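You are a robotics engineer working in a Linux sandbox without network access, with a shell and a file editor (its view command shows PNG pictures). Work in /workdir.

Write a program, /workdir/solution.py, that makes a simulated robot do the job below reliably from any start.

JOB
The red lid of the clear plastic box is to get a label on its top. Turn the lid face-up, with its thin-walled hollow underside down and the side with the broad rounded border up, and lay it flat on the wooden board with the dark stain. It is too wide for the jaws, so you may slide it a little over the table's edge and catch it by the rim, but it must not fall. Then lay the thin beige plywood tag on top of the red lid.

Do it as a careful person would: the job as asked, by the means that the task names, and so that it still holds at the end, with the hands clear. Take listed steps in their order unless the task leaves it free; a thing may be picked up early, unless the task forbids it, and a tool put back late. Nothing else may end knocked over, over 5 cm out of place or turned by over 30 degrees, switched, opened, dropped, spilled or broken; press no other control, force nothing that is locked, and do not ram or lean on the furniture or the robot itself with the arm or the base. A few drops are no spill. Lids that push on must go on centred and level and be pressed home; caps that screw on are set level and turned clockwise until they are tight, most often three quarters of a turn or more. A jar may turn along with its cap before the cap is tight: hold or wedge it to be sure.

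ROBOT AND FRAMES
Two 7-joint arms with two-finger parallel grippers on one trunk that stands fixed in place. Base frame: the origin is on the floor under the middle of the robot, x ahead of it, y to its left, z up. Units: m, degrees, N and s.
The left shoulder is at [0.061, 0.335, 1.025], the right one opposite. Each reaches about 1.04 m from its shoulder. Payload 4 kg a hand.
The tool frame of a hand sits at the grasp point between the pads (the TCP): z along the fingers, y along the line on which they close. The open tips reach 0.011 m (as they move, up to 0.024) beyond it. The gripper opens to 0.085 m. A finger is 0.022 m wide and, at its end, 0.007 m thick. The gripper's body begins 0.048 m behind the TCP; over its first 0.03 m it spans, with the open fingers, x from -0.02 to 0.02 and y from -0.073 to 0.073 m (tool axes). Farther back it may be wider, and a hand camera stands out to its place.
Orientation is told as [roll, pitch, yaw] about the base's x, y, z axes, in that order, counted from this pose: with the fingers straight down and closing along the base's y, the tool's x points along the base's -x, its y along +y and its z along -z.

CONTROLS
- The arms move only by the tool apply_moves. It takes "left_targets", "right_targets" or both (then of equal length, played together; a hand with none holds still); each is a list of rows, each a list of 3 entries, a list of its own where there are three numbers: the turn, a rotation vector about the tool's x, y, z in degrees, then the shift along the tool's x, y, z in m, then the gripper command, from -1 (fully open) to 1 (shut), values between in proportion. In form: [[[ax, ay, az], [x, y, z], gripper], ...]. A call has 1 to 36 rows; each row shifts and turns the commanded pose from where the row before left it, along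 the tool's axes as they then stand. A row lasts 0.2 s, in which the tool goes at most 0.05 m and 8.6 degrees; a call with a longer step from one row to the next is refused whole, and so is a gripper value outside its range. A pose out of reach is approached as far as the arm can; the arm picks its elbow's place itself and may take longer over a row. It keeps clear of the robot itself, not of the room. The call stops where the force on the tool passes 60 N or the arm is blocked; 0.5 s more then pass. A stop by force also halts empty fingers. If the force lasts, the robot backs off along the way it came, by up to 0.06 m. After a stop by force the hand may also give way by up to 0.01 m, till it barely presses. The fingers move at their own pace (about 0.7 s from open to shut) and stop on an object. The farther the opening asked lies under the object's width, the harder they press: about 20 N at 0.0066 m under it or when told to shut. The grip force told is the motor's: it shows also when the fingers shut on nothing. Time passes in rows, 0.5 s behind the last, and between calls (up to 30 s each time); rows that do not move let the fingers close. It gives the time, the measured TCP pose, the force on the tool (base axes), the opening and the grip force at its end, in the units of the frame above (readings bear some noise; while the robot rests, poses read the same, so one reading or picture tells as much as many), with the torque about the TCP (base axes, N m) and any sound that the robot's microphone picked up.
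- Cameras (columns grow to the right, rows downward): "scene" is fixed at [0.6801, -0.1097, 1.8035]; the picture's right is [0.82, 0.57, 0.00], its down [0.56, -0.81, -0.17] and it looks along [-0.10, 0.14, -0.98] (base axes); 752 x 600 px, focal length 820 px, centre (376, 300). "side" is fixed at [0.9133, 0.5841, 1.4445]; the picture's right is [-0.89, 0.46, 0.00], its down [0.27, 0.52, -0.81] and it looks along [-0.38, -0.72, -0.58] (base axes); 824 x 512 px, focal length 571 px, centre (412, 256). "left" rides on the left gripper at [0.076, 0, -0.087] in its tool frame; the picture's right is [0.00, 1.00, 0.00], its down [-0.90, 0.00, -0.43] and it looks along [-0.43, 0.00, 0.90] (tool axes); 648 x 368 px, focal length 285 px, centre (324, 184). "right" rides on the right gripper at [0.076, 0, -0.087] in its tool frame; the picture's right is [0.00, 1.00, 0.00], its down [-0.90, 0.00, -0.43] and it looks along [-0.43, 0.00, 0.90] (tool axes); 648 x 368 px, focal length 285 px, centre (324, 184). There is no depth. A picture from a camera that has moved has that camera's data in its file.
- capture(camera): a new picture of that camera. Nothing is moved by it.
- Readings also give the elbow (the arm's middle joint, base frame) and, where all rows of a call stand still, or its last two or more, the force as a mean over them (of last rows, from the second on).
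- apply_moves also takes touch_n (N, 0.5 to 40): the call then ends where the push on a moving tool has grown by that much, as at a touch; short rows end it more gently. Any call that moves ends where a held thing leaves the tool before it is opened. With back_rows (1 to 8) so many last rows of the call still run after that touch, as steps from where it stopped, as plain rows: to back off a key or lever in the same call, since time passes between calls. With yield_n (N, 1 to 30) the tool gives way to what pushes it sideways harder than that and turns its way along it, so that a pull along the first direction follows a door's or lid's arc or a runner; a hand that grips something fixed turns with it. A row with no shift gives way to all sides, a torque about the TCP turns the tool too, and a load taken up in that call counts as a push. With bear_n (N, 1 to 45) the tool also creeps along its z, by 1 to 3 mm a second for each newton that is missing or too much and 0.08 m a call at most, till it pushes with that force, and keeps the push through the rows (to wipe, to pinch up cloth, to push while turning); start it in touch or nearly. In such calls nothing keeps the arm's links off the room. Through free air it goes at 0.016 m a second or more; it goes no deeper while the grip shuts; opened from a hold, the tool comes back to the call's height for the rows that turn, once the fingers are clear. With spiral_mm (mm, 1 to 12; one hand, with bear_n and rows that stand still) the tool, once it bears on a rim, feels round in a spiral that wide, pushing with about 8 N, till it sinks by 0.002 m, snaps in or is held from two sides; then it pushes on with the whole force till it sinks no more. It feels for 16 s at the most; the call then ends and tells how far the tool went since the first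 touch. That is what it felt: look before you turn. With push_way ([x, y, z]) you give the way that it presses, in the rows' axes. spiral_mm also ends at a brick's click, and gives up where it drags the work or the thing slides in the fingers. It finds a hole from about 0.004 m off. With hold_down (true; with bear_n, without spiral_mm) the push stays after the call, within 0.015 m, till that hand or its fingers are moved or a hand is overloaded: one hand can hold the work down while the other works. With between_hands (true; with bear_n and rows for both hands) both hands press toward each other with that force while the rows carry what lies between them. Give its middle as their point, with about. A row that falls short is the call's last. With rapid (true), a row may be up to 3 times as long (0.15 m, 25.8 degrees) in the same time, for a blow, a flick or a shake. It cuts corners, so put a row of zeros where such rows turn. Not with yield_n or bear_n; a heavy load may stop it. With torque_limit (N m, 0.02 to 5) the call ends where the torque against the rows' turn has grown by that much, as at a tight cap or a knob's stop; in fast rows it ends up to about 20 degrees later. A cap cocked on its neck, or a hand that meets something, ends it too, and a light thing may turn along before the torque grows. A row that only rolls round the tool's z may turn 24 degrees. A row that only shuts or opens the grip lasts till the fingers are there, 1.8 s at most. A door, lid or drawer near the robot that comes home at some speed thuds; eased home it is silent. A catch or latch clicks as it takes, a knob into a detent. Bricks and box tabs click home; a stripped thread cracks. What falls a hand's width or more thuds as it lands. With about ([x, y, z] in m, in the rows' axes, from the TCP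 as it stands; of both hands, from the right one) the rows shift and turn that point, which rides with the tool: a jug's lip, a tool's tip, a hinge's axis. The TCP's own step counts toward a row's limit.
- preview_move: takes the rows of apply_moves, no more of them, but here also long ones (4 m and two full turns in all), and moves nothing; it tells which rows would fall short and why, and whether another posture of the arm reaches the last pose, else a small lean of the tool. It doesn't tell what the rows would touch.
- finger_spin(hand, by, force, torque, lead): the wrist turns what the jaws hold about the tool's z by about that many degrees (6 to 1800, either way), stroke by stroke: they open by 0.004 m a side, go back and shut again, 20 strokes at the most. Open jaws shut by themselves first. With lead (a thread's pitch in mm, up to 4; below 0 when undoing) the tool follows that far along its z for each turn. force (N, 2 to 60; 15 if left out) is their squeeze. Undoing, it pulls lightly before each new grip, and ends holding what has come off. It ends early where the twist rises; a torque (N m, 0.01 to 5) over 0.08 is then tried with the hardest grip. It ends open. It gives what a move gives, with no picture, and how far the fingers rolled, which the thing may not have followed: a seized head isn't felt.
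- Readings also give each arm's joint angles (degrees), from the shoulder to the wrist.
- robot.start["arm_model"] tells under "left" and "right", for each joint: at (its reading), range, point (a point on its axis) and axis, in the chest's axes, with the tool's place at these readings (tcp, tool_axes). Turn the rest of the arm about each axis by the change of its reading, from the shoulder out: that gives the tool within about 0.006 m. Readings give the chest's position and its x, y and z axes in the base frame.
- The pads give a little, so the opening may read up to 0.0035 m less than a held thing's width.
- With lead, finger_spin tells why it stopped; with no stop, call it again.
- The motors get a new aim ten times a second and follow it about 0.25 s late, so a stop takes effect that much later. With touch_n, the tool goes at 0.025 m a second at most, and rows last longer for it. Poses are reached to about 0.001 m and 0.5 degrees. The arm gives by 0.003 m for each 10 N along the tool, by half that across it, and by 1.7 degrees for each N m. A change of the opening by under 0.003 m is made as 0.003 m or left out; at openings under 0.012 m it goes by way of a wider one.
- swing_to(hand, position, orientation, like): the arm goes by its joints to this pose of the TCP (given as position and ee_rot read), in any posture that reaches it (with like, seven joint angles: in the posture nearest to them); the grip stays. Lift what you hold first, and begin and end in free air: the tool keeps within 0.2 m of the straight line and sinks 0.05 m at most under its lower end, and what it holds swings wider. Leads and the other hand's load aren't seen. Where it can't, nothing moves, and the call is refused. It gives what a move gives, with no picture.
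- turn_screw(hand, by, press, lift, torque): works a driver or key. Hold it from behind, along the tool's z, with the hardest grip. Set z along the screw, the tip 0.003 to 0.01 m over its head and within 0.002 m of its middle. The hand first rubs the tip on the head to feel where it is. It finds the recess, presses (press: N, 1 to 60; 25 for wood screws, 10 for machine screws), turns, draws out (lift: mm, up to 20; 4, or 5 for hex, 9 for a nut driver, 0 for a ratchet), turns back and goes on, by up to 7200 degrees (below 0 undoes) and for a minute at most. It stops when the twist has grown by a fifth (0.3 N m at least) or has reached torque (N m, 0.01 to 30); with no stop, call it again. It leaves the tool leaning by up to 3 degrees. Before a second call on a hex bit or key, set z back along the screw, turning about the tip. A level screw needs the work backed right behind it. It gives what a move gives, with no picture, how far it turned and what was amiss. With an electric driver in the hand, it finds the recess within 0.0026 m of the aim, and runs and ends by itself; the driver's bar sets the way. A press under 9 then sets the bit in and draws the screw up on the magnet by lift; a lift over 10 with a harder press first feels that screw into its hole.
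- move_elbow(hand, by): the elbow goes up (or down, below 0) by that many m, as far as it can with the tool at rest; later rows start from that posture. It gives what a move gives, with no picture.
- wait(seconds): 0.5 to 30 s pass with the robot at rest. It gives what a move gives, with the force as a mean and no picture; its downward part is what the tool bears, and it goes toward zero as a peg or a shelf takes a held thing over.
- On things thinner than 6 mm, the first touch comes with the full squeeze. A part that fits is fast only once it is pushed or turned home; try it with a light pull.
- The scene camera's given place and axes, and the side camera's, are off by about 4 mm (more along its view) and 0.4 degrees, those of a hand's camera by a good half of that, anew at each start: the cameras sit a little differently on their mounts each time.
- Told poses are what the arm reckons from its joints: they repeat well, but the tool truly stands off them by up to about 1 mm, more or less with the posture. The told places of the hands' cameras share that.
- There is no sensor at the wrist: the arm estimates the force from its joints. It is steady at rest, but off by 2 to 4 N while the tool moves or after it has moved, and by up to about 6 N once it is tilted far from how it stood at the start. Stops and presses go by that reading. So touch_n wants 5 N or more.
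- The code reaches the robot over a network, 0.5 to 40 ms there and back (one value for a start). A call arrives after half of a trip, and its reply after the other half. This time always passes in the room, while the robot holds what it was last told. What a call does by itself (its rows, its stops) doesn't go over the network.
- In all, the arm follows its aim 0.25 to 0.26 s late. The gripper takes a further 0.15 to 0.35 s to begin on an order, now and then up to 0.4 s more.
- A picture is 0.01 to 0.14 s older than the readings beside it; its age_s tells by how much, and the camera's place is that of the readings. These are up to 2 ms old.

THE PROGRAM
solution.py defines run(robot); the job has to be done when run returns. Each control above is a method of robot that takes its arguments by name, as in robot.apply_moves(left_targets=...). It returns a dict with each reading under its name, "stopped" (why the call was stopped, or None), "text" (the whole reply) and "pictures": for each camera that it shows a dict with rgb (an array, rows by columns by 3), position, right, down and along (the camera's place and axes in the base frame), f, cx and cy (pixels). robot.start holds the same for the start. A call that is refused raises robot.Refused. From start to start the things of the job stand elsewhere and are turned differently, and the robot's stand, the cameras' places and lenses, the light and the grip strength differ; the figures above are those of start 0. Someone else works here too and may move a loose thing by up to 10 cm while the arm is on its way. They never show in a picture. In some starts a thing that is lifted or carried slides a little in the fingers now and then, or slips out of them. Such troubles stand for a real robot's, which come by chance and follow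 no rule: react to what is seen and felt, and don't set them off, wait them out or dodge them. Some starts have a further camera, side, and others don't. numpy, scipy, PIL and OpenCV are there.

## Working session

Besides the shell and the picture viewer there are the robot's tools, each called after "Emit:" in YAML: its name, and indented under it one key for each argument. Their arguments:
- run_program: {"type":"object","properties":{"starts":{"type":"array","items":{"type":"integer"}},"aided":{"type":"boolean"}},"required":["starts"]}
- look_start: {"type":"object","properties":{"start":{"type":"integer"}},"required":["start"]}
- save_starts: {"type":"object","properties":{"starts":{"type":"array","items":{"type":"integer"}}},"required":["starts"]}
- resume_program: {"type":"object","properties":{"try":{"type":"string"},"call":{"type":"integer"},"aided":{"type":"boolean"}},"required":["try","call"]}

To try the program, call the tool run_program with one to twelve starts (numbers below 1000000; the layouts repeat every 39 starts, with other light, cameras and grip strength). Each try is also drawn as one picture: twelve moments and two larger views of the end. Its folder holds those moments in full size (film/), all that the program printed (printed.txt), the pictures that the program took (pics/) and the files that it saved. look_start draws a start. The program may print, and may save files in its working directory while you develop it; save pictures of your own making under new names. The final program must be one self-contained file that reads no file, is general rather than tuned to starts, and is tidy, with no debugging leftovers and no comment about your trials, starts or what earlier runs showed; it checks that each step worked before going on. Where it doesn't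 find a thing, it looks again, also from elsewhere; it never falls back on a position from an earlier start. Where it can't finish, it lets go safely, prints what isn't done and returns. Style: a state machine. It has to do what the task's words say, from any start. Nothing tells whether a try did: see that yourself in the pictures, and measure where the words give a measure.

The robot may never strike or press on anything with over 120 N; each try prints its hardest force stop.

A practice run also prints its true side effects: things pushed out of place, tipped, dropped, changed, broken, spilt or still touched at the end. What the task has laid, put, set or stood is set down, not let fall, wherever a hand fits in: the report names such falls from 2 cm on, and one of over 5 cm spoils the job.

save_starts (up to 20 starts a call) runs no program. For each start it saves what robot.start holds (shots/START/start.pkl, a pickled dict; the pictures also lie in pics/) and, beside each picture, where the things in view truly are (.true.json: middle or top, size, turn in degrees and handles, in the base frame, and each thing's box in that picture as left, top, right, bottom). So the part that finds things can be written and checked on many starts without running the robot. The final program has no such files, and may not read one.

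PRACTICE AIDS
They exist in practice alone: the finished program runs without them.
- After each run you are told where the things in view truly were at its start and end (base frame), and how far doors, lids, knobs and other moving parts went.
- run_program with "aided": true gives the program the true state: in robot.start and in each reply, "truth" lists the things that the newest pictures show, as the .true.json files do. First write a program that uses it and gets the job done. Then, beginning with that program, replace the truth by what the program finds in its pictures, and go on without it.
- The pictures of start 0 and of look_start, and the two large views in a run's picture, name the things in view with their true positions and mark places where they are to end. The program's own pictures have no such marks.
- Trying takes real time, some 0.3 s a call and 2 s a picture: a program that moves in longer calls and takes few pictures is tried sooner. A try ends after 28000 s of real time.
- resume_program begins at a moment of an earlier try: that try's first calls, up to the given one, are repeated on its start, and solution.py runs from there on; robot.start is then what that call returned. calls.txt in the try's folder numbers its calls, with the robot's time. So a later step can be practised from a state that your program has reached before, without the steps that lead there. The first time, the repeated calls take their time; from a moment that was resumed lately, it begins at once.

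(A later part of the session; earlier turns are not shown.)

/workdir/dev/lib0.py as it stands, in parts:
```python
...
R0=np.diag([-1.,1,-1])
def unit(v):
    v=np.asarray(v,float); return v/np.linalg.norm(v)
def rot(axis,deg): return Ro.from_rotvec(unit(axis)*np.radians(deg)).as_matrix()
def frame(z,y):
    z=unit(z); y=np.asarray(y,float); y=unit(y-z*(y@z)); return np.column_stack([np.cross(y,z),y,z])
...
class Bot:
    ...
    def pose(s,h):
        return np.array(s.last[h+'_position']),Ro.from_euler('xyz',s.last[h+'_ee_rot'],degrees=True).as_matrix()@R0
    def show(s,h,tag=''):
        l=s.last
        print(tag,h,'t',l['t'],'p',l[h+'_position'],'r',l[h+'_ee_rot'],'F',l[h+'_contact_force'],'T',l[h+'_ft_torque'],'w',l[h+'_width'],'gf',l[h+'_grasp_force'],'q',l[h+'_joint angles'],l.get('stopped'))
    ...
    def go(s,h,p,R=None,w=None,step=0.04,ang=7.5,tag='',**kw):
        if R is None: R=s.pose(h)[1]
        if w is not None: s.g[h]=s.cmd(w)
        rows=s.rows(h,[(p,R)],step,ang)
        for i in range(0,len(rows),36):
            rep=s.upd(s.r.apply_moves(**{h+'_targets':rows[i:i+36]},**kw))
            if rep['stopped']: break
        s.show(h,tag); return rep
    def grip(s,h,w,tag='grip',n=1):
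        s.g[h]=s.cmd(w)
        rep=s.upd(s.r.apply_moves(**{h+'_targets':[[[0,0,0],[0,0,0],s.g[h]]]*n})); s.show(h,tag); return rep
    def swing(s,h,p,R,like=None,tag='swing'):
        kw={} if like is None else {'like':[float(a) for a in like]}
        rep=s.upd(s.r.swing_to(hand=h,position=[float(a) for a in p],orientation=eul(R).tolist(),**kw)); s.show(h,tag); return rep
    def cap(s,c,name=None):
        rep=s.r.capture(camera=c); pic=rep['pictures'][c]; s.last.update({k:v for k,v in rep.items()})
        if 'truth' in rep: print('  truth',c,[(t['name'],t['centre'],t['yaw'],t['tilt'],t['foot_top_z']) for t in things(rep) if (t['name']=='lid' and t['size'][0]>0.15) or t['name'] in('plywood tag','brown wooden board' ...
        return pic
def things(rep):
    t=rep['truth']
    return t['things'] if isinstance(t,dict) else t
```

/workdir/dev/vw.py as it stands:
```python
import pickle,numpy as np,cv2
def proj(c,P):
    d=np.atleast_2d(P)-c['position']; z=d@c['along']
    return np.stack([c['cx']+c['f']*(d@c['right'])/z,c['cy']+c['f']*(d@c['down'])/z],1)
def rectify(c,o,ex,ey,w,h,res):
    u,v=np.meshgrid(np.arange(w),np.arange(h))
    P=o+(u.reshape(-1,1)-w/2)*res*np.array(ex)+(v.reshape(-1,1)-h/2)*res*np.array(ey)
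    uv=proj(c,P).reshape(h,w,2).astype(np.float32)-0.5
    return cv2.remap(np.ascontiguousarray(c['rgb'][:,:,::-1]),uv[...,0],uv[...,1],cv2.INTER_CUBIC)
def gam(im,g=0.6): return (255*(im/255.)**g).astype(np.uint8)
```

View /workdir/v/a.jpg

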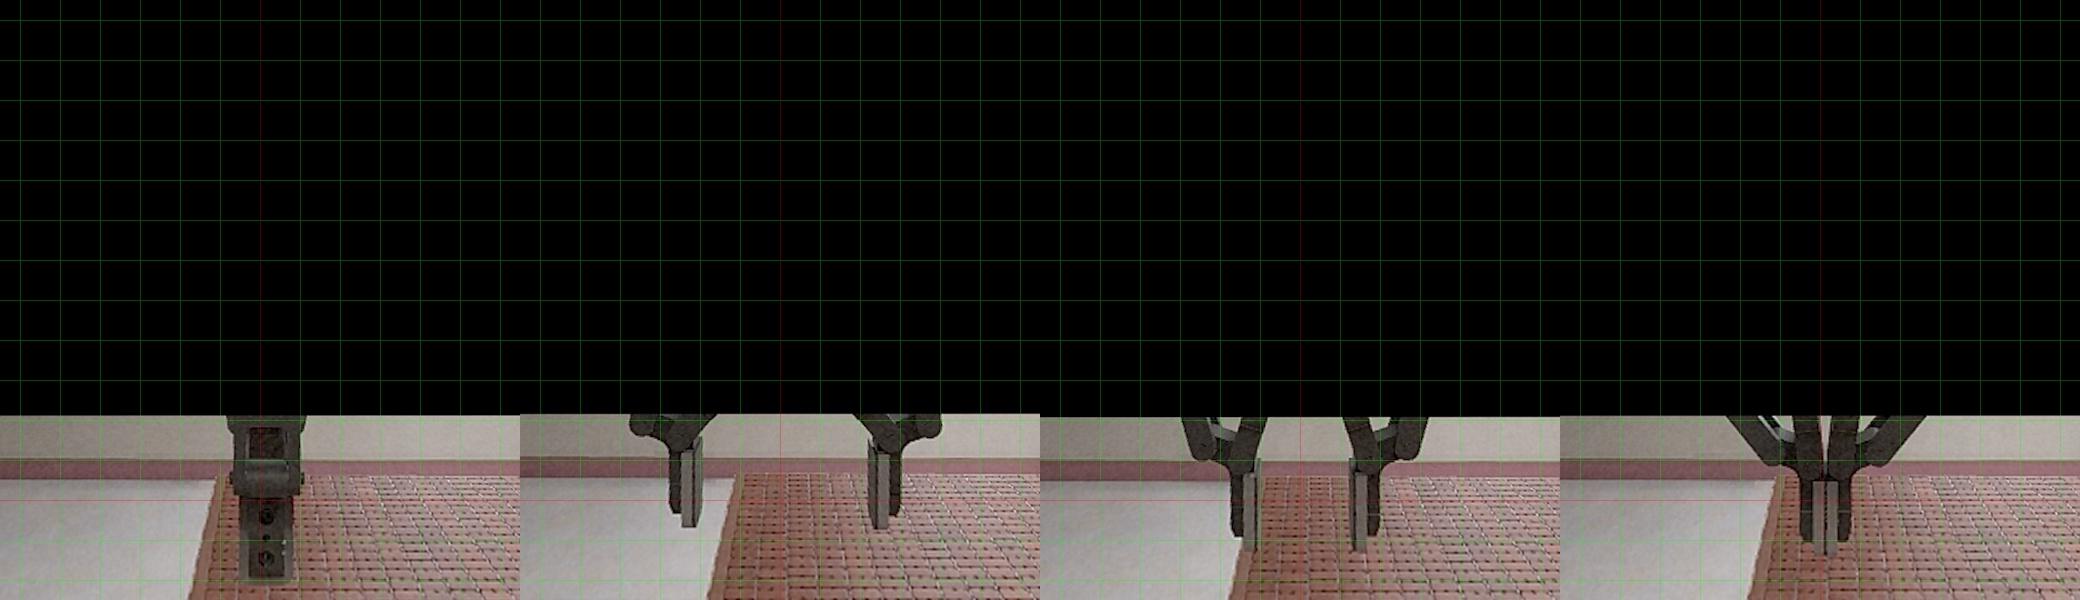

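View /workdir/v/b.jpg

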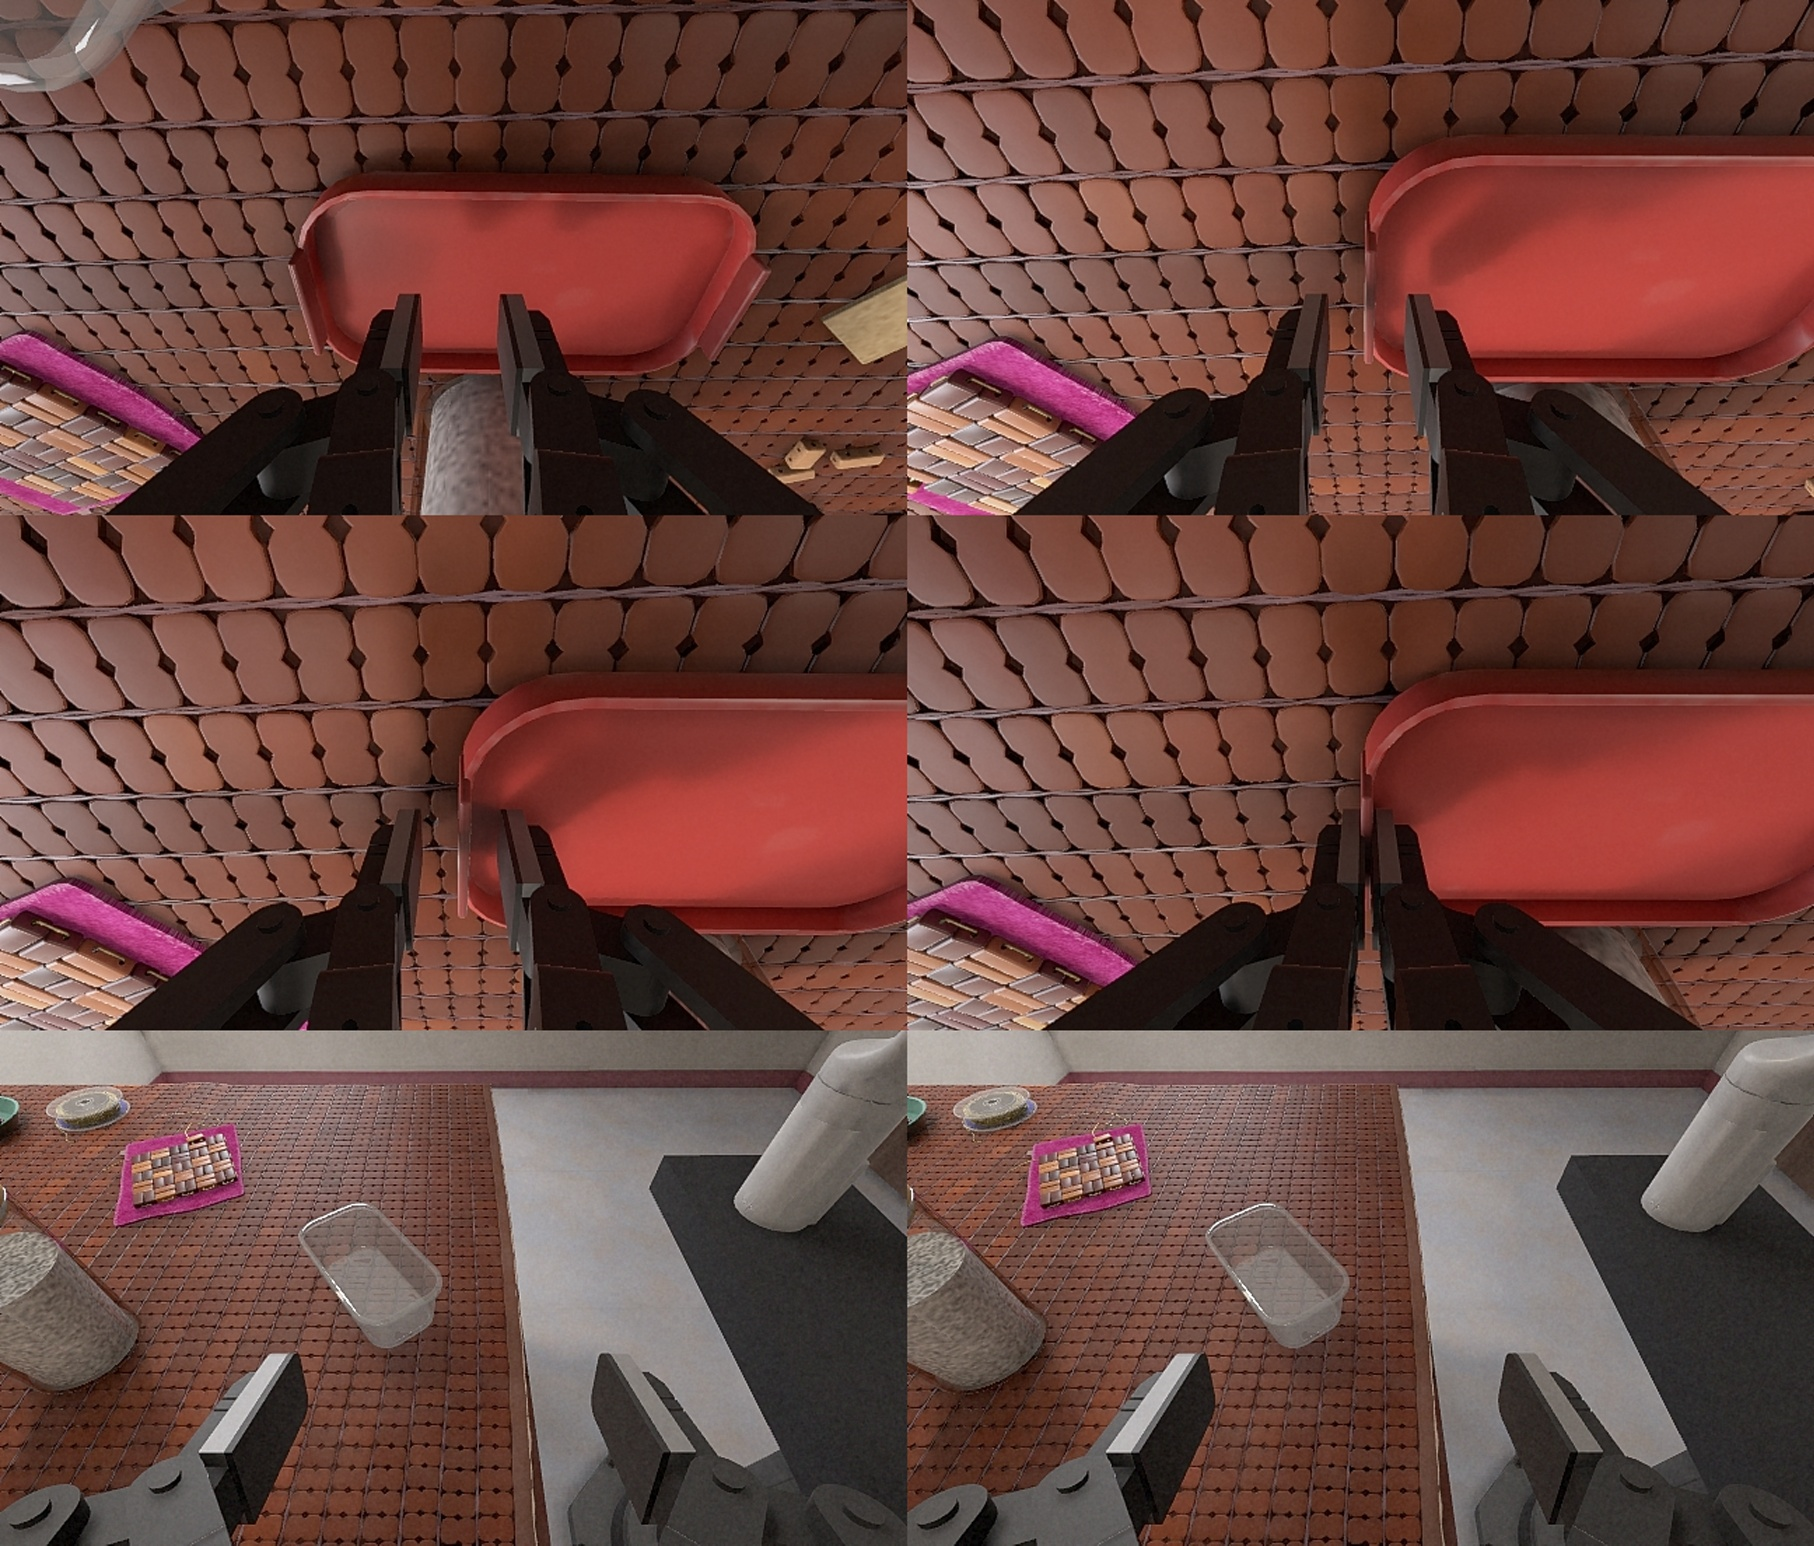

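```bash
cd /workdir/dev; cat > kin.py <<'E'
UPPER,FORE,HAND=0.4208,0.3143,0.3095
LIM=np.array([[-175,175],[-126,126],[-175,175],[2,145],[-175,175],[-117,117],[-175,175.]])
def rz(a): c,s=math.cos(a),math.sin(a); return np.array([[c,-s,0],[s,c,0],[0,0,1.]])
def ry(a): c,s=math.cos(a),math.sin(a); return np.array([[c,0,s],[0,1.,0],[-s,0,c]])
def fk(h,q):
    s=1 if h=='left' else -1
    q=np.radians(q); S=np.array([0.06,0.33*s,1.025])
    R1=rz(-s*q[0]); R2=R1@ry(q[1]); R3=R2@rz(s*q[2]); R4=R3@ry(q[3]); R5=R4@rz(s*q[4]); R6=R5@ry(q[5]); R7=R6@rz(s*q[6]+math.pi)
    U=S+R2[:,1]*0.0118*s; E=U+R2[:,2]*UPPER; W=E-R3[:,1]*0.0128*s+R4[:,2]*FORE; p=W+R7[:,2]*HAND
    ax=np.array([[0,0,-s],R1[:,1],s*R2[:,2],R3[:,1],s*R4[:,2],R5[:,1],s*R6[:,2]])
    pt=np.array([S,S,E,E,W,W,W])
    J=np.vstack([np.cross(ax,p-pt).T,ax.T])
    return p,R7,J,E,W
def track(h,q,p1,R1,wt=np.ones(7)):
    q=np.array(q,float); p0,R0_,_,_,_=fk(h,q); rv=Ro.from_matrix(R1@R0_.T).as_rotvec()
    n=max(1,int(max(np.linalg.norm(p1-p0)/0.01,np.linalg.norm(rv)/0.03))); out=[]
    for i in list(range(1,n+1))+[n]:
        pt=p0+(p1-p0)*i/n; Rt=Ro.from_rotvec(rv*i/n).as_matrix()@R0_
        p,R,J,E,W=fk(h,q)
        e=np.r_[pt-p,Ro.from_matrix(Rt@R.T).as_rotvec()]
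        Jw=J*wt
        q=q+np.degrees(wt*(Jw.T@np.linalg.solve(Jw@Jw.T+1e-5*np.eye(6),e))); out.append(q)
    return np.array(out)
def ik(h,p,R,psi=0.):
    s=1 if h=='left' else -1
    S=np.array([0.06,0.33*s,1.025]); W=p-R[:,2]*HAND; d=np.linalg.norm(W-S)
    if d>UPPER+FORE-0.002 or d<0.2: return []
    n=(W-S)/d; u=unit(np.array([0,0,1.])-n*n[2]); v=np.cross(u,n)*s
    ca=(UPPER**2+d*d-FORE**2)/(2*UPPER*d); sa=math.sqrt(1-ca*ca); ps=math.radians(psi)
    E=S+UPPER*(ca*n+sa*(math.cos(ps)*u+math.sin(ps)*v))
    z3=unit(E-S); f=unit(W-E); x3=unit(f-z3*(f@z3)); R3=np.column_stack([x3,np.cross(z3,x3),z3]); q4=math.acos(f@z3)
    def zyz(M): return math.atan2(M[1,2],M[0,2]),math.acos(np.clip(M[2,2],-1,1)),math.atan2(M[2,1],-M[2,0])
    a,b,c=zyz(R3); e,g,k=zyz((R3@ry(q4)).T@R@rz(math.pi)); out=[]
    for (e,g,k) in((e,g,k),(e+math.pi,-g,k+math.pi)):
        q=np.degrees([-s*a,b,s*c,q4,s*e,g,s*k]); out.append((q+180)%360-180)
    return out
def margin(q): q=np.atleast_2d(q); return float(np.minimum(q-LIM[:,0],LIM[:,1]-q).min())
E
cat > t1.py <<'E'
exec(open('lib0.py').read()); exec(open('kin.py').read())
import re,ast,sys
np.set_printoptions(precision=1)
prev={'left':[34.9,7.5,0.1,68.6,0.1,103.9,145.3]}
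for l in open(sys.argv[1]):
    m=re.search(r'(left|right) t \S+ p (\[.*?\]) r (\[.*?\]).* q (\[.*?\])',l)
    if not m: continue
    h=m[1];p,r,q=[np.array(ast.literal_eval(m[i])) for i in(2,3,4)]
    R=Ro.from_euler('xyz',r,degrees=True).as_matrix()@R0
    pf,Rf,*_=fk(h,q)
    if h in prev and np.abs(q-prev[h]).max()>3:
        print(h,(pf-p)*1000,q,track(h,prev[h],p,R)[-1]-q)
    prev[h]=q
E
python3 t1.py ../runs/005_start2/printed.txt
```

```text
left [0.2 0.4 0.2] [ 19.4  20.2   4.9  71.7  -1.7  88.3 165.4] [ 1.  -0.   1.4  0.1 -0.5 -0.1  0.3]
left [0.1 0.5 0.1] [-28.5  42.1 -42.  104.4 -52.8  50.  124.3] [ 29.5  -7.9  45.4   1.2 -20.2  23.3  13.3]
right [-0.3 -0.5  0.3] [ 37.1  26.5  22.9  86.2 -10.7  69.6  77.7] [ 0.6  0.1  0.9  0.  -0.5  0.   0.4]
right [-0.4 -0.1  0.2] [ 50.6  30.   45.2  86.7 -21.7  72.6  -2.5] [-0.3 -0.1 -0.5 -0.   0.3 -0.2 -0.4]
right [-0.2 -0.3  0. ] [ 28.9  29.9  24.   77.1 -12.2  75.6  85.3] [-0.1 -0.1 -0.4  0.1  0.2 -0.2 -0.3]
right [ 0.1 -0.3 -0.1] [ 14.5  35.8   2.1  64.4  -1.3  79.8 167.3] [ 0.6 -0.   1.1  0.  -0.7  0.   0.5]
right [ 0.7 -0.6  0.8] [ 20.9  56.8   4.7  56.4   0.5  55.6 159.3] [ 0.1  0.1  0.1  0.  -0.1  0.   0. ]
right [0.1 0.1 0.5] [ 15.2  58.1   4.8  57.7  -1.4  52.3 165.6] [-0.6  0.  -1.3 -0.   1.3 -0.  -0.8]
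right [0.5 0.2 1.2] [ 14.8  52.3   3.4  53.4   0.4  63.  164.8] [ 0.5  0.1  1.3  0.  -1.1  0.1  0.5]
right [-0.1 -0.1  0.6] [ 10.8  18.6   1.   64.8  -0.2  96.6 170.3] [ 0.5  0.   0.7  0.1 -0.3 -0.1  0.2]
right [ 0.2 -0.6 -0. ] [37.1 13.6  9.1 80.9 -2.1 85.6 62.1] [-0.2 -0.1 -0.5  0.1  0.2 -0.1 -0.1]
right [ 0.6 -0.9  0.1] [36.5 14.   8.9 67.8 -2.1 98.3 61.7] [ 0.5 -0.   0.6  0.1 -0.1 -0.1  0. ]
```

```bash
cd /workdir/dev; cat > e3.py <<'E'
def run(robot):
    b=Bot(robot); out={}
    b.go('right',[0.5,-0.25,1.1],rot([0,0,1],-90)@R0)
    # camera axis along -y, closing line upright
    for ysign in (1,-1):
        Rb=frame([0,-1,0],[0,0,ysign])
        Rb=Rb@rot([0,1,0],25.5)
        for q in ik('left',np.array([0.5,0.05,1.1]),Rb): print(ysign,q,margin(q),Rb@np.array([-.43,0,.9]),Rb[:,0])
    Rb=frame([0,-1,0],[0,0,1])@rot([0,1,0],25.5)
    cam=np.array([0.5,0.13,1.1]); p=cam-Rb@np.array([0.076,0,-0.087])
    q=max(ik('left',p,Rb),key=margin)
    b.go('left',[0.5,0.15,1.1])
    b.swing('left',p,Rb,like=q)
    out['side']=(b.cap('left'),b.pose('right'))
    b.go('right',[0.5,-0.15,0.99],rot([0,0,1],-180)@R0)
    out['a']=(b.cap('left'),b.pose('right'))
    b.go('right',[0.5,-0.15,0.99],rot([0,0,1],-90)@R0)
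    out['b']=(b.cap('left'),b.pose('right'))
    b.go('right',[0.42,-0.1,1.128],rot([0,0,1],-90)@rot([0,1,0],12)@R0)
    out['c']=(b.cap('left'),b.pose('right'))
    b.go('right',[0.42,-0.07,1.15],rot([0,0,1],-90)@rot([0,1,0],40)@R0)
    out['d']=(b.cap('left'),b.pose('right'))
    b.go('right',[0.5,-0.17,1.128],rot([0,1,0],12)@R0)
    out['e']=(b.cap('left'),b.pose('right'))
    pickle.dump(out,open('out.pkl','wb'))
E
cat lib0.py kin.py e3.py > ../solution.py
```

```text
(no output)
```

Emit:
resume_program:
  try: "005_start2"
  call: 40

```text
start 2: the program ran to its end; ended at 62 s after 14 calls; force stops 0; side effects: lidded box/cap is still touched; lidded box/cap doesn't lie flat; picture: runs/006_start2/film.png
truly, at the start (base frame, m): lid middle [0.753, -0.1, 0.768], turned -92.0 degrees; brown wooden board middle [0.508, 0.165, 0.767], turned -45.0 degrees; plywood tag middle [0.77, 0.093, 0.761], turned 139.0 degrees
truly, at the end (base frame, m): lid middle [0.49, -0.087, 1.102], turned -90.0 degrees; brown wooden board middle [0.508, 0.165, 0.767], turned -45.0 degrees; plywood tag middle [0.77, 0.093, 0.761], turned 139.0 degrees; lidded box middle [0.584, -0.168, 0.79], turned 127.0 degrees; lid middle [0.86, -0.1, 0.927], turned -90.0 degrees
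truly, parts that move: right table drawer slides from 0 (shut) to 300 (open) mm: 0 at the start, 0 to 0 on the way, 0 at the end; block pair turns from 0 (shut) to 16 (open) degrees: 0.1 at the start, 0.1 to 0.1 on the way, 0.1 at the end; block pair turns from 0 (shut) to 16 (open) degrees: 0.1 at the start, 0.1 to 0.1 on the way, 0.1 at the end; block pair turns from 0 (shut) to 16 (open) degrees: 0.1 at the start, 0.1 to 0.1 on the way, 0.1 at the end; block pair turns from 0 (shut) to 16 (open) degrees: 0 at the start, 0 to 0 on the way, 0 at the end; block pair turns from 0 (shut) to 16 (open) degrees: 0.1 at the start, 0.1 to 0.1 on the way, 0.1 at the end; block pair turns from 0 (shut) to 16 (open) degrees: 0 at the start, 0 to 0 on the way, 0 at the end; block pair turns from 0 (shut) to 16 (open) degrees: 0.1 at the start, 0.1 to 0.1 on the way, 0.1 at the end
 right t 44.1 p [0.4997, -0.2498, 1.1002] r [0.1, 0.0, -90.2] F [-1.5, -0.3, -2.1] T [0.1, -0.3, 0.04] w 0.0027 gf 32.9 q [21.2, 18.3, 16.3, 74.8, -5.1, 87.5, 84.3] None
1 [   0.1214   28.3127    0.      131.7489 -114.2674   81.5202   71.8879] 13.251058312802172 [-0.0007 -0.9974  0.    ] [0.9026 0.4305 0.    ]
1 [   0.1214   28.3127    0.      131.7489   65.7326  -81.5202 -108.1121] 13.251058312802172 [-0.0007 -0.9974  0.    ] [0.9026 0.4305 0.    ]
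-1 [   0.065    50.524     0.       77.2504  -73.758   109.8452 -139.3658] 7.1548387327092655 [ 0.0007 -0.9974  0.    ] [-0.9026  0.4305  0.    ]
-1 [   0.065    50.524     0.       77.2504  106.242  -109.8452   40.6342] 7.154838732709251 [ 0.0007 -0.9974  0.    ] [-0.9026  0.4305  0.    ]
 left t 45.5 p [0.5003, 0.1502, 1.1] r [0.0, 64.4, 90.0] F [-1.9, -1.6, -1.4] T [-0.06, -0.37, 0.52] w 0.0852 gf 0.0 q [-39.5, 32.4, -41.0, 95.2, -46.9, 71.0, 113.4] None
swing left t 49.9 p [0.4686, 0.019, 1.1002] r [90.1, 0.1, -154.6] F [-0.3, -2.4, 1.3] T [0.1, -0.34, 0.49] w 0.0852 gf 0.0 q [6.6, 26.6, 0.3, 137.0, -120.7, 81.6, 76.0] None
 right t 52.8 p [0.4998, -0.1494, 0.9898] r [-0.2, -0.2, -179.8] F [-1.7, 1.2, -1.2] T [-0.06, -0.26, 0.01] w 0.0027 gf 32.9 q [41.9, 26.8, 30.8, 85.2, -14.3, 72.0, -9.2] None
 right t 55.8 p [0.5001, -0.1503, 0.9901] r [-0.2, -0.1, -90.2] F [-0.2, -1.6, -1.2] T [0.16, -0.19, -0.06] w 0.0027 gf 33.0 q [28.8, 25.4, 10.3, 84.5, -4.6, 70.8, 71.8] None
 right t 57.5 p [0.4187, -0.0995, 1.1281] r [0.4, 11.9, -90.0] F [-0.8, -1.4, -1.4] T [0.38, -0.15, 0.05] w 0.0027 gf 32.9 q [29.7, 10.8, 6.1, 80.6, -12.0, 83.6, 67.1] None
 right t 58.9 p [0.4203, -0.0705, 1.1495] r [0.1, 40.1, -89.8] F [-2.7, -1.0, -1.9] T [0.39, -0.37, -0.33] w 0.0027 gf 32.5 q [16.1, 7.5, 7.9, 92.8, -41.9, 77.1, 90.6] None
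 right t 62.0 p [0.5001, -0.1698, 1.1283] r [0.0, 12.2, 0.0] F [-0.3, 0.7, -2.4] T [-0.17, 0.07, -0.01] w 0.0027 gf 33.3 q [17.5, 31.4, 0.2, 50.0, -4.0, 110.2, 161.6] None
```

```bash
cd /workdir/runs/006_start2; python3 - <<'E'
import sys;sys.path.insert(0,'/workdir/dev')
from vw import *
o=pickle.load(open('out.pkl','rb'))
ims=[]
for k in 'ab':
    c,(p,R)=o[k]
    im0=gam(rectify(c,p+[0,0,0.1],[1,0,0],[0,0,-1],560,700,0.0005)); im=im0.copy()
    for i in range(-7,8):
        x=int(280+i*40);cv2.line(im,(x,0),(x,700),(0,255,0) if i else (0,0,255),1)
    for i in range(-3,14):
        y=int(550-i*40);cv2.line(im,(0,y),(560,y),(0,255,0) if i else (0,0,255),1)
    ims.append(cv2.addWeighted(im,.3,im0,.7,0))
cv2.imwrite('/workdir/v/a.jpg',np.hstack(ims))
ims=[gam(np.ascontiguousarray(np.rot90(o[k][0]['rgb'][:,:,::-1])),.7) for k in 'cde']
cv2.imwrite('/workdir/v/b.jpg',cv2.resize(np.hstack(ims)[130:500],None,fx=1.8,fy=1.8,interpolation=cv2.INTER_CUBIC))
E
```

```text
(no output)
```

View /workdir/v/a.jpg

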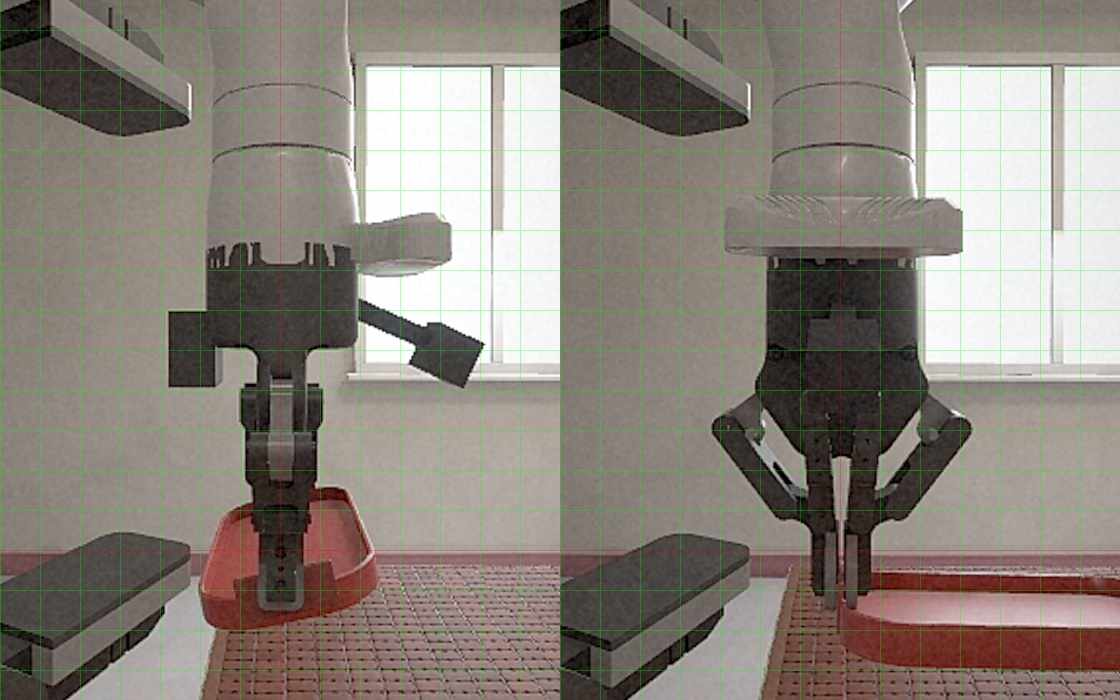

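View /workdir/v/b.jpg

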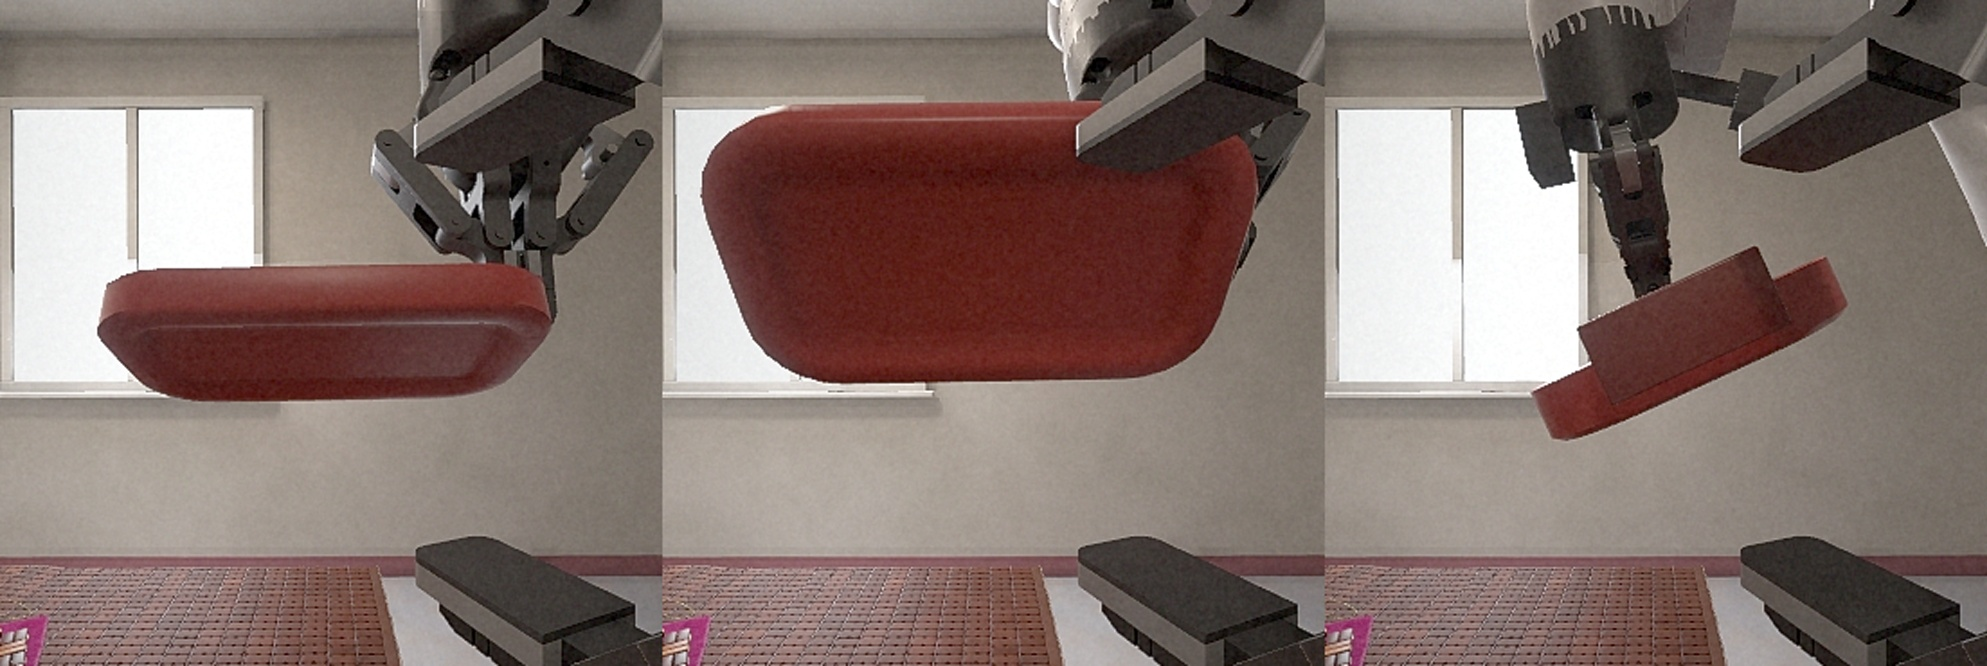

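```bash
cd /workdir/dev; cat > t2.py <<'E'
exec(open('lib0.py').read()); exec(open('kin.py').read())
np.set_printoptions(precision=0)
def Rb(phi,th,ys):
    z=rz(np.radians(phi))@np.array([math.cos(np.radians(th)),0,-math.sin(np.radians(th))]); return frame(z,[0,0,ys])
h='left'
for phiH,pH in ((-90,[0.58,0.10,0.93]),(-70,[0.58,0.10,0.93]),(-50,[0.55,0.12,0.93])):
  pH=np.array(pH)
  for ys in(1,-1):
    for psi in (0,25):
      for q in ik(h,pH,Rb(phiH,0,ys),psi):
        # roll with camera over the top
        R=Rb(phiH,0,ys); sg=1 if (R@rot([0,0,1],90))[2,0]>0 else -1
        Q=[q]
        for k in(1,2): Q+=list(track(h,Q[-1],pH,R@rot([0,0,1],90*k*sg)))
        m=margin(Q)
        if m<0: continue
        print('H',phiH,ys,psi,q,Q[-1],round(m))
        for B in ((0.44,0.17),(0.5,0.3),(0.6,0.3),(0.5,-0.16),(0.6,0.1),(0.7,-0.1)):
            s=''
            for phi in range(-150,61,10):
                d=rz(np.radians(phi))@np.array([1.,0,0]); c=np.array([*B,0.774])
                T=track(h,Q[-1],c-d*0.1+[0,0,0.13],Rb(phi,17,-ys)); m=margin(T)
                for p,R in((c-d*0.095+[0,0,0.06],Rb(phi,17,-ys)),(c-d*0.1+[0,0,0.02],Rb(phi,38,-ys))):
                    T=track(h,T[-1],p,R); m=min(m,margin(T))
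                    if np.linalg.norm(fk(h,T[-1])[0]-p)>0.002: m=-1
                s+='#' if m>8 else '+' if m>0 else '.'
            print('   ',s,B)
print('    '+''.join('|' if p%90==0 else ' ' for p in range(-150,61,10)))
E
time python3 t2.py
```

```text
H -90 1 0 [  -9.   64.    0.   88.   98.  -94. -118.] [-15.  65. -10.  88. 104. -87.  61.] 23
    ..+######+............ (0.44, 0.17)
    .....+#####+.......... (0.5, 0.3)
    ......######+......... (0.6, 0.3)
    ..########++++++...... (0.5, -0.16)
    ....#######........... (0.6, 0.1)
    .....##############... (0.7, -0.1)
H -90 1 25 [ -24.   68.  -27.   88.  114.  -75. -123.] [-38.  82. -58.  87. 143. -55.  40.] 32
    ....++###+............ (0.44, 0.17)
    .....++####+.......... (0.5, 0.3)
    .....++#####+......... (0.6, 0.3)
    ..+######+............ (0.5, -0.16)
    ....+######+.......... (0.6, 0.1)
    .....######+.......... (0.7, -0.1)
H -90 -1 0 [ -9.  64.   0.  88.  98. -94.  62.] [  -5.   64.    6.   88.   94.  -98. -117.] 19
    ...+#####+............ (0.44, 0.17)
    ......+####+.......... (0.5, 0.3)
    ......+#####+......... (0.6, 0.3)
    ..+######++++++++++... (0.5, -0.16)
    ....+######.......+++. (0.6, 0.1)
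    .....##############... (0.7, -0.1)
H -90 -1 25 [-24.  68. -27.  88. 114. -75.  57.] [ -14.   65.   -9.   88.  103.  -88. -119.] 29
    ...######+............ (0.44, 0.17)
    .....+#####+.......... (0.5, 0.3)
    ......######+......... (0.6, 0.3)
    ..#######+++++++...... (0.5, -0.16)
    ....#######........... (0.6, 0.1)
    .....##############... (0.7, -0.1)
H -70 1 0 [  -8.   59.    0.  110.   79.  -88. -100.] [   3.   60.   16.  111.   73. -100.   77.] 17
    ....++###+............ (0.44, 0.17)
    .......++##+.......... (0.5, 0.3)
    .......++###+........+ (0.6, 0.3)
    ..+######++++++++++... (0.5, -0.16)
    .....+#####......+++++ (0.6, 0.1)
    .....##############... (0.7, -0.1)
H -70 1 25 [-27.  63. -27. 110.  88. -65. -97.] [-25.  63. -24. 110.  87. -68.  82.] 35
    ..+######+............ (0.44, 0.17)
    ....+######+.......... (0.5, 0.3)
    .....+######+......... (0.6, 0.3)
    ..########++++........ (0.5, -0.16)
    ....#######........... (0.6, 0.1)
    .....##############... (0.7, -0.1)
H -70 -1 0 [ -8.  59.   0. 110.  79. -88.  80.] [-16.  60. -11. 110.  82. -79. -99.] 29
    ...######+............ (0.44, 0.17)
    .....+#####+.......... (0.5, 0.3)
    ......######+......... (0.6, 0.3)
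    ..########++++++...... (0.5, -0.16)
    ....+######........... (0.6, 0.1)
    .....##############... (0.7, -0.1)
H -70 -1 25 [-27.  63. -27. 110.  88. -65.  83.] [-29.  65. -30. 109.  89. -63. -97.] 35
    ..+######+............ (0.44, 0.17)
    ....+######+.......... (0.5, 0.3)
    .....+######+......... (0.6, 0.3)
    ..########+++......... (0.5, -0.16)
    ....#######+.......... (0.6, 0.1)
    .....##############... (0.7, -0.1)
H -50 1 25 [-26.  64. -27. 133.  57. -77. -65.] [   3.   60.   11.  134.   54. -106.   95.] 11
    ....++###+............ (0.44, 0.17)
    .......++#++.......... (0.5, 0.3)
    .......+####+......... (0.6, 0.3)
    ..+######++......+.... (0.5, -0.16)
    .....+#####........... (0.6, 0.1)
    .....#########+++++... (0.7, -0.1)
H -50 -1 0 [ -5.  60.   0. 133.  56. -97. 101.] [-33.  70. -37. 132.  57. -67. -59.] 12
    ..+######+............ (0.44, 0.17)
    ....+######+.......... (0.5, 0.3)
    .....+######+......... (0.6, 0.3)
    ..#######+++.......... (0.5, -0.16)
    ....#######+.......... (0.6, 0.1)
    .....##########+++.... (0.7, -0.1)
H -50 -1 25 [-26.  64. -27. 133.  57. -77. 115.] [-51.  94. -67. 132.  39. -37. -25.] 12
    ..+######+............ (0.44, 0.17)
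    ....+######+.......... (0.5, 0.3)
    .....+######+......... (0.6, 0.3)
    ..#######+++.......... (0.5, -0.16)
    ....#######+.......... (0.6, 0.1)
    .....##########+...... (0.7, -0.1)
          |        |      
real	0m14.526s
user	0m14.622s
sys	0m0.032s
```

```bash
cd /workdir/dev; cat > e4.py <<'E'
def Rb(phi,th,ys):
    z=rz(np.radians(phi))@np.array([math.cos(np.radians(th)),0,-math.sin(np.radians(th))]); return frame(z,[0,0,ys])
def run(robot):
    b=Bot(robot); out={}
    T={t['name']:t for t in things(robot.start) if t['size'][0]>0.14 or t['name']=='plywood tag'}
    lid=T['lid']; c=np.array(lid['centre']);h='right'
    Z=rot([0,0,1],lid['yaw']+90)
    R=Z@rot([0,1,0],-12)@R0
    p=c+Z@np.array([0,-0.083,0])
    b.go(h,p+[-0.003,0,0.05],R,w=0.025,tag='above')
    b.go(h,p+[-0.003,0,0.027],R,tag='down',step=0.01)
    b.grip(h,0)
    pa,Ra=b.pose(h)
    RL=np.column_stack([Z@[0,-1,0],Z@[-1,0,0],[0,0,-1]])  # x toward the pinched tab
    tA=RL.T@(pa-c); RA=RL.T@Ra
    b.go(h,pa+[-0.01,0,0.12],R,tag='lift')
    phi=-70; cH=np.array([0.6,0.02,0.92]); d=rz(np.radians(phi))@np.array([1.,0,0])
    RH=np.column_stack([d,np.cross([0,0,-1],d),[0,0,-1]])
    b.go(h,cH+RH@tA,RH@RA,tag='H')
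    ys=-1; RB=Rb(phi,0,ys); pB=cH+d*(-0.085+0.014-0.024)
    q=[q for q in ik('left',pB-d*0.06,RB,15) if q[5]<0][0]; print(q)
    b.go('left',[0.5,0.25,1.1],R0,w=0.045)
    b.swing('left',pB-d*0.06+[0,0,0.05],RB,like=q)
    b.go('left',pB-d*0.06,RB)
    out['a']=b.cap('left')
    b.go('left',pB,RB,step=0.02)
    out['b']=b.cap('left'); out['b2']=b.cap('right')
    b.grip('left',0); b.show('right')
    b.grip('right',0.03); b.show('left')
    out['c']=b.cap('left')
    pa,Ra=b.pose('right'); b.go('right',pa+[0,0,0.06]); b.go('right',[0.5,-0.3,1.1],R0)
    sg=1 if (RB@rot([0,0,1],90))[2,0]>0 else -1
    b.go('left',pB,RB@rot([0,0,1],90*sg)); b.go('left',pB,RB@rot([0,0,1],180*sg))
    out['d']=b.cap('left')
    bd=T['brown wooden board']; cb=np.array(bd['centre']); cb[2]=0.774; phi=bd['yaw']; d=rz(np.radians(phi))@np.array([1.,0,0])
    th=18; R=Rb(phi,th,-ys); z=R[:,2]; up=R[:,1]*(-ys)
    # wall's lower edge, 75 mm beyond the middle, meets the board's far edge
    piv=cb+d*0.075
    p=piv-z*(0.075+0.095)+up*0.002
    b.go('left',p+[0,0,0.05],R,tag='over')
    out['e']=b.cap('left')
    b.go('left',p+[0,0,0.002],R,tag='set',step=0.01)
    out['f']=b.cap('left'); out['f2']=b.cap('side')
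    # open, the lower pad staying where it is
    pad=p+[0,0,0.002]-up*0.0085+z*0.010
    w=0.04
    b.go('left',pad+up*w/2-z*0.009,R,w=w,step=0.003,tag='open')
    out['g']=b.cap('left')
    R2=Rb(phi,38,-ys); z2=R2[:,2]; up2=R2[:,1]*(-ys)
    pad2=cb-d*0.085+[0,0,0.004]
    b.go('left',pad2+up2*w/2-z2*0.009,R2,step=0.006,ang=3,tag='low')
    out['h']=b.cap('left'); out['h2']=b.cap('side')
    b.go('left',pad2+up2*w/2-z2*0.009-d*0.006+[0,0,-0.004],R2,step=0.003,tag='low2')
    out['i']=b.cap('left')
    b.go('left',pad2+up2*w/2-z2*0.009-d*0.03+[0,0,-0.004],R2,step=0.005,tag='out')
    out['j']=b.cap('left')
    b.go('left',pad2+up2*w/2-z2*0.009-d*0.04+[0,0,0.1],R2,tag='away')
    out['k']=b.cap('left'); b.cap('side')
    pickle.dump(out,open('out.pkl','wb'))
E
sed -i "s/or t\['name'\] in('plywood tag','brown wooden board')/or t['name'] in()/" lib0.py
cat lib0.py kin.py e4.py > ../solution.py
```

```text
(no output)
```

Emit:
run_program:
  starts: [2]
  aided: true

```text
start 2: the program ran to its end; ended at 49 s after 37 calls; force stops 0; side effects: lidded box/cap is still touched; lidded box/cap doesn't lie flat; picture: runs/007_start2/film.png
truly, at the start (base frame, m): lid middle [0.753, -0.1, 0.768], turned -92.0 degrees; brown wooden board middle [0.508, 0.165, 0.767], turned -45.0 degrees; plywood tag middle [0.77, 0.093, 0.761], turned 139.0 degrees
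truly, at the end (base frame, m): lid middle [0.513, 0.165, 0.792], turned -48.0 degrees; brown wooden board middle [0.508, 0.165, 0.767], turned -45.0 degrees; plywood tag middle [0.77, 0.093, 0.761], turned 139.0 degrees; cut length of line middle [0.763, 0.213, 0.76]; lidded box middle [0.584, -0.168, 0.79], turned 127.0 degrees; block pair middle [0.864, 0.211, 0.764], turned to 0.0 degrees (shut 0.0, open 16.0); block pair middle [0.87, 0.236, 0.764], turned to 0.0 degrees (shut 0.0, open 16.0); block pair middle [0.875, 0.261, 0.764], turned to -0.0 degrees (shut 0.0, open 16.0); block pair middle [0.89, 0.206, 0.764], turned to 0.0 degrees (shut 0.0, open 16.0); lid middle [0.86, -0.1, 0.927], turned -90.0 degrees; coaster middle [0.895, 0.231, 0.764], turned -102.0 degrees
truly, parts that move: block pair turns from 0 (shut) to 16 (open) degrees: 0.1 at the start, 0.1 to 0.1 on the way, 0.1 at the end; block pair turns from 0 (shut) to 16 (open) degrees: 0.1 at the start, 0.1 to 0.1 on the way, 0.1 at the end; block pair turns from 0 (shut) to 16 (open) degrees: 0.1 at the start, 0.1 to 0.1 on the way, 0.1 at the end; block pair turns from 0 (shut) to 16 (open) degrees: 0.1 at the start, 0.1 to 0.1 on the way, 0.1 at the end; block pair turns from 0 (shut) to 16 (open) degrees: 0.1 at the start, 0.1 to 0.1 on the way, 0.1 at the end; block pair turns from 0 (shut) to 16 (open) degrees: 0 at the start, 0 to 0 on the way, 0 at the end; block pair turns from 0 (shut) to 16 (open) degrees: 0 at the start, 0 to 0 on the way, 0 at the end; block pair turns from 0 (shut) to 16 (open) degrees: 0 at the start, 0 to 0 on the way, 0 at the end
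4, 0.2, 0.6] T [0.2, -0.22, 0.04] w 0.03 gf 0.1 q [0.4, 17.6, -4.9, 75.5, 1.5, 86.8, 174.8] None
 left t 33.0 p [0.5675, 0.109, 0.9207] r [-6.1, 90.0, 103.8] F [-2.2, -3.2, 2.2] T [0.24, -0.24, 0.82] w 0.0165 gf 38.0 q [-25.9, 64.0, -22.7, 111.1, 87.9, -69.4, -5.6] None
 left t 36.1 p [0.5677, 0.1089, 0.9198] r [89.8, 0.2, -159.9] F [-1.9, -1.0, 0.4] T [0.22, -0.32, 0.56] w 0.0165 gf 37.5 q [-26.9, 64.4, -24.0, 111.3, 88.1, -68.0, -95.1] None
  truth left [('lid', [0.601, 0.02, 0.917], -70.0, 2, [0.906, 0.928])]
over left t 38.3 p [0.4624, 0.2112, 0.8825] r [74.4, -0.4, -138.1] F [0.6, -2.3, -0.6] T [0.18, -0.37, 0.44] w 0.0165 gf 38.0 q [-60.0, 71.4, -45.3, 145.2, 52.1, -42.3, -43.6] None
  truth left [('lid', [0.523, 0.144, 0.855], -49.0, 17, [0.821, 0.888])]
set left t 43.3 p [0.4523, 0.225, 0.839] r [72.7, -0.3, -136.1] F [1.1, -3.0, 1.2] T [0.29, -0.02, 0.44] w 0.0165 gf 37.9 q [-81.6, 122.7, -83.9, 144.9, -45.6, -42.5, 70.6] None
  truth left [('lid', [0.514, 0.161, 0.808], -47.0, 19, [0.772, 0.844])]
  truth side [('lid', [0.514, 0.161, 0.808], -47.0, 19, [0.772, 0.844])]
open left t 44.9 p [0.4532, 0.2246, 0.839] r [72.7, -0.3, -136.1] F [0.1, -0.7, -0.2] T [0.03, -0.25, 0.31] w 0.0399 gf 0.3 q [-81.4, 122.6, -83.9, 144.8, -45.4, -42.5, 70.5] None
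  truth left [('lid', [0.513, 0.162, 0.802], -47.0, 16, [0.771, 0.834])]
low left t 45.8 p [0.4536, 0.2248, 0.8325] r [69.7, -0.5, -136.1] F [-0.6, -0.8, 1.8] T [0.17, -0.1, 0.48] w 0.0399 gf 0.4 q [-78.9, 119.1, -83.8, 145.0, -43.8, -43.9, 65.6] None
  truth left [('lid', [0.513, 0.163, 0.799], -47.0, 13, [0.771, 0.827])]
  truth side [('lid', [0.513, 0.163, 0.799], -47.0, 13, [0.771, 0.827])]
low2 left t 47.2 p [0.4541, 0.2263, 0.8236] r [65.6, -0.6, -136.0] F [1.8, -0.4, 1.5] T [0.21, 0.0, 0.18] w 0.0399 gf 0.1 q [-75.8, 114.6, -84.0, 145.1, -43.1, -46.1, 60.1] None
  truth left [('lid', [0.513, 0.164, 0.795], -48.0, 10, [0.772, 0.818])]
out left t 48.4 p [0.4512, 0.2312, 0.8161] r [62.6, -0.8, -136.4] F [1.2, -3.3, 0.2] T [0.26, -0.29, 0.49] w 0.0399 gf 0.1 q [-75.1, 111.7, -83.9, 144.8, -45.4, -46.6, 59.4] None
  truth left [('lid', [0.512, 0.165, 0.79], -48.0, 6, [0.772, 0.808])]
away left t 49.1 p [0.4504, 0.2327, 0.8203] r [62.0, -0.5, -136.4] F [-0.2, -1.1, -1.4] T [0.0, -0.52, 0.41] w 0.0399 gf 0.0 q [-74.5, 109.6, -84.3, 145.1, -45.5, -46.5, 57.6] None
  truth left [('lid', [0.513, 0.165, 0.792], -48.0, 7, [0.772, 0.811])]
  truth side [('lid', [0.513, 0.165, 0.792], -48.0, 7, [0.772, 0.811])]
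```

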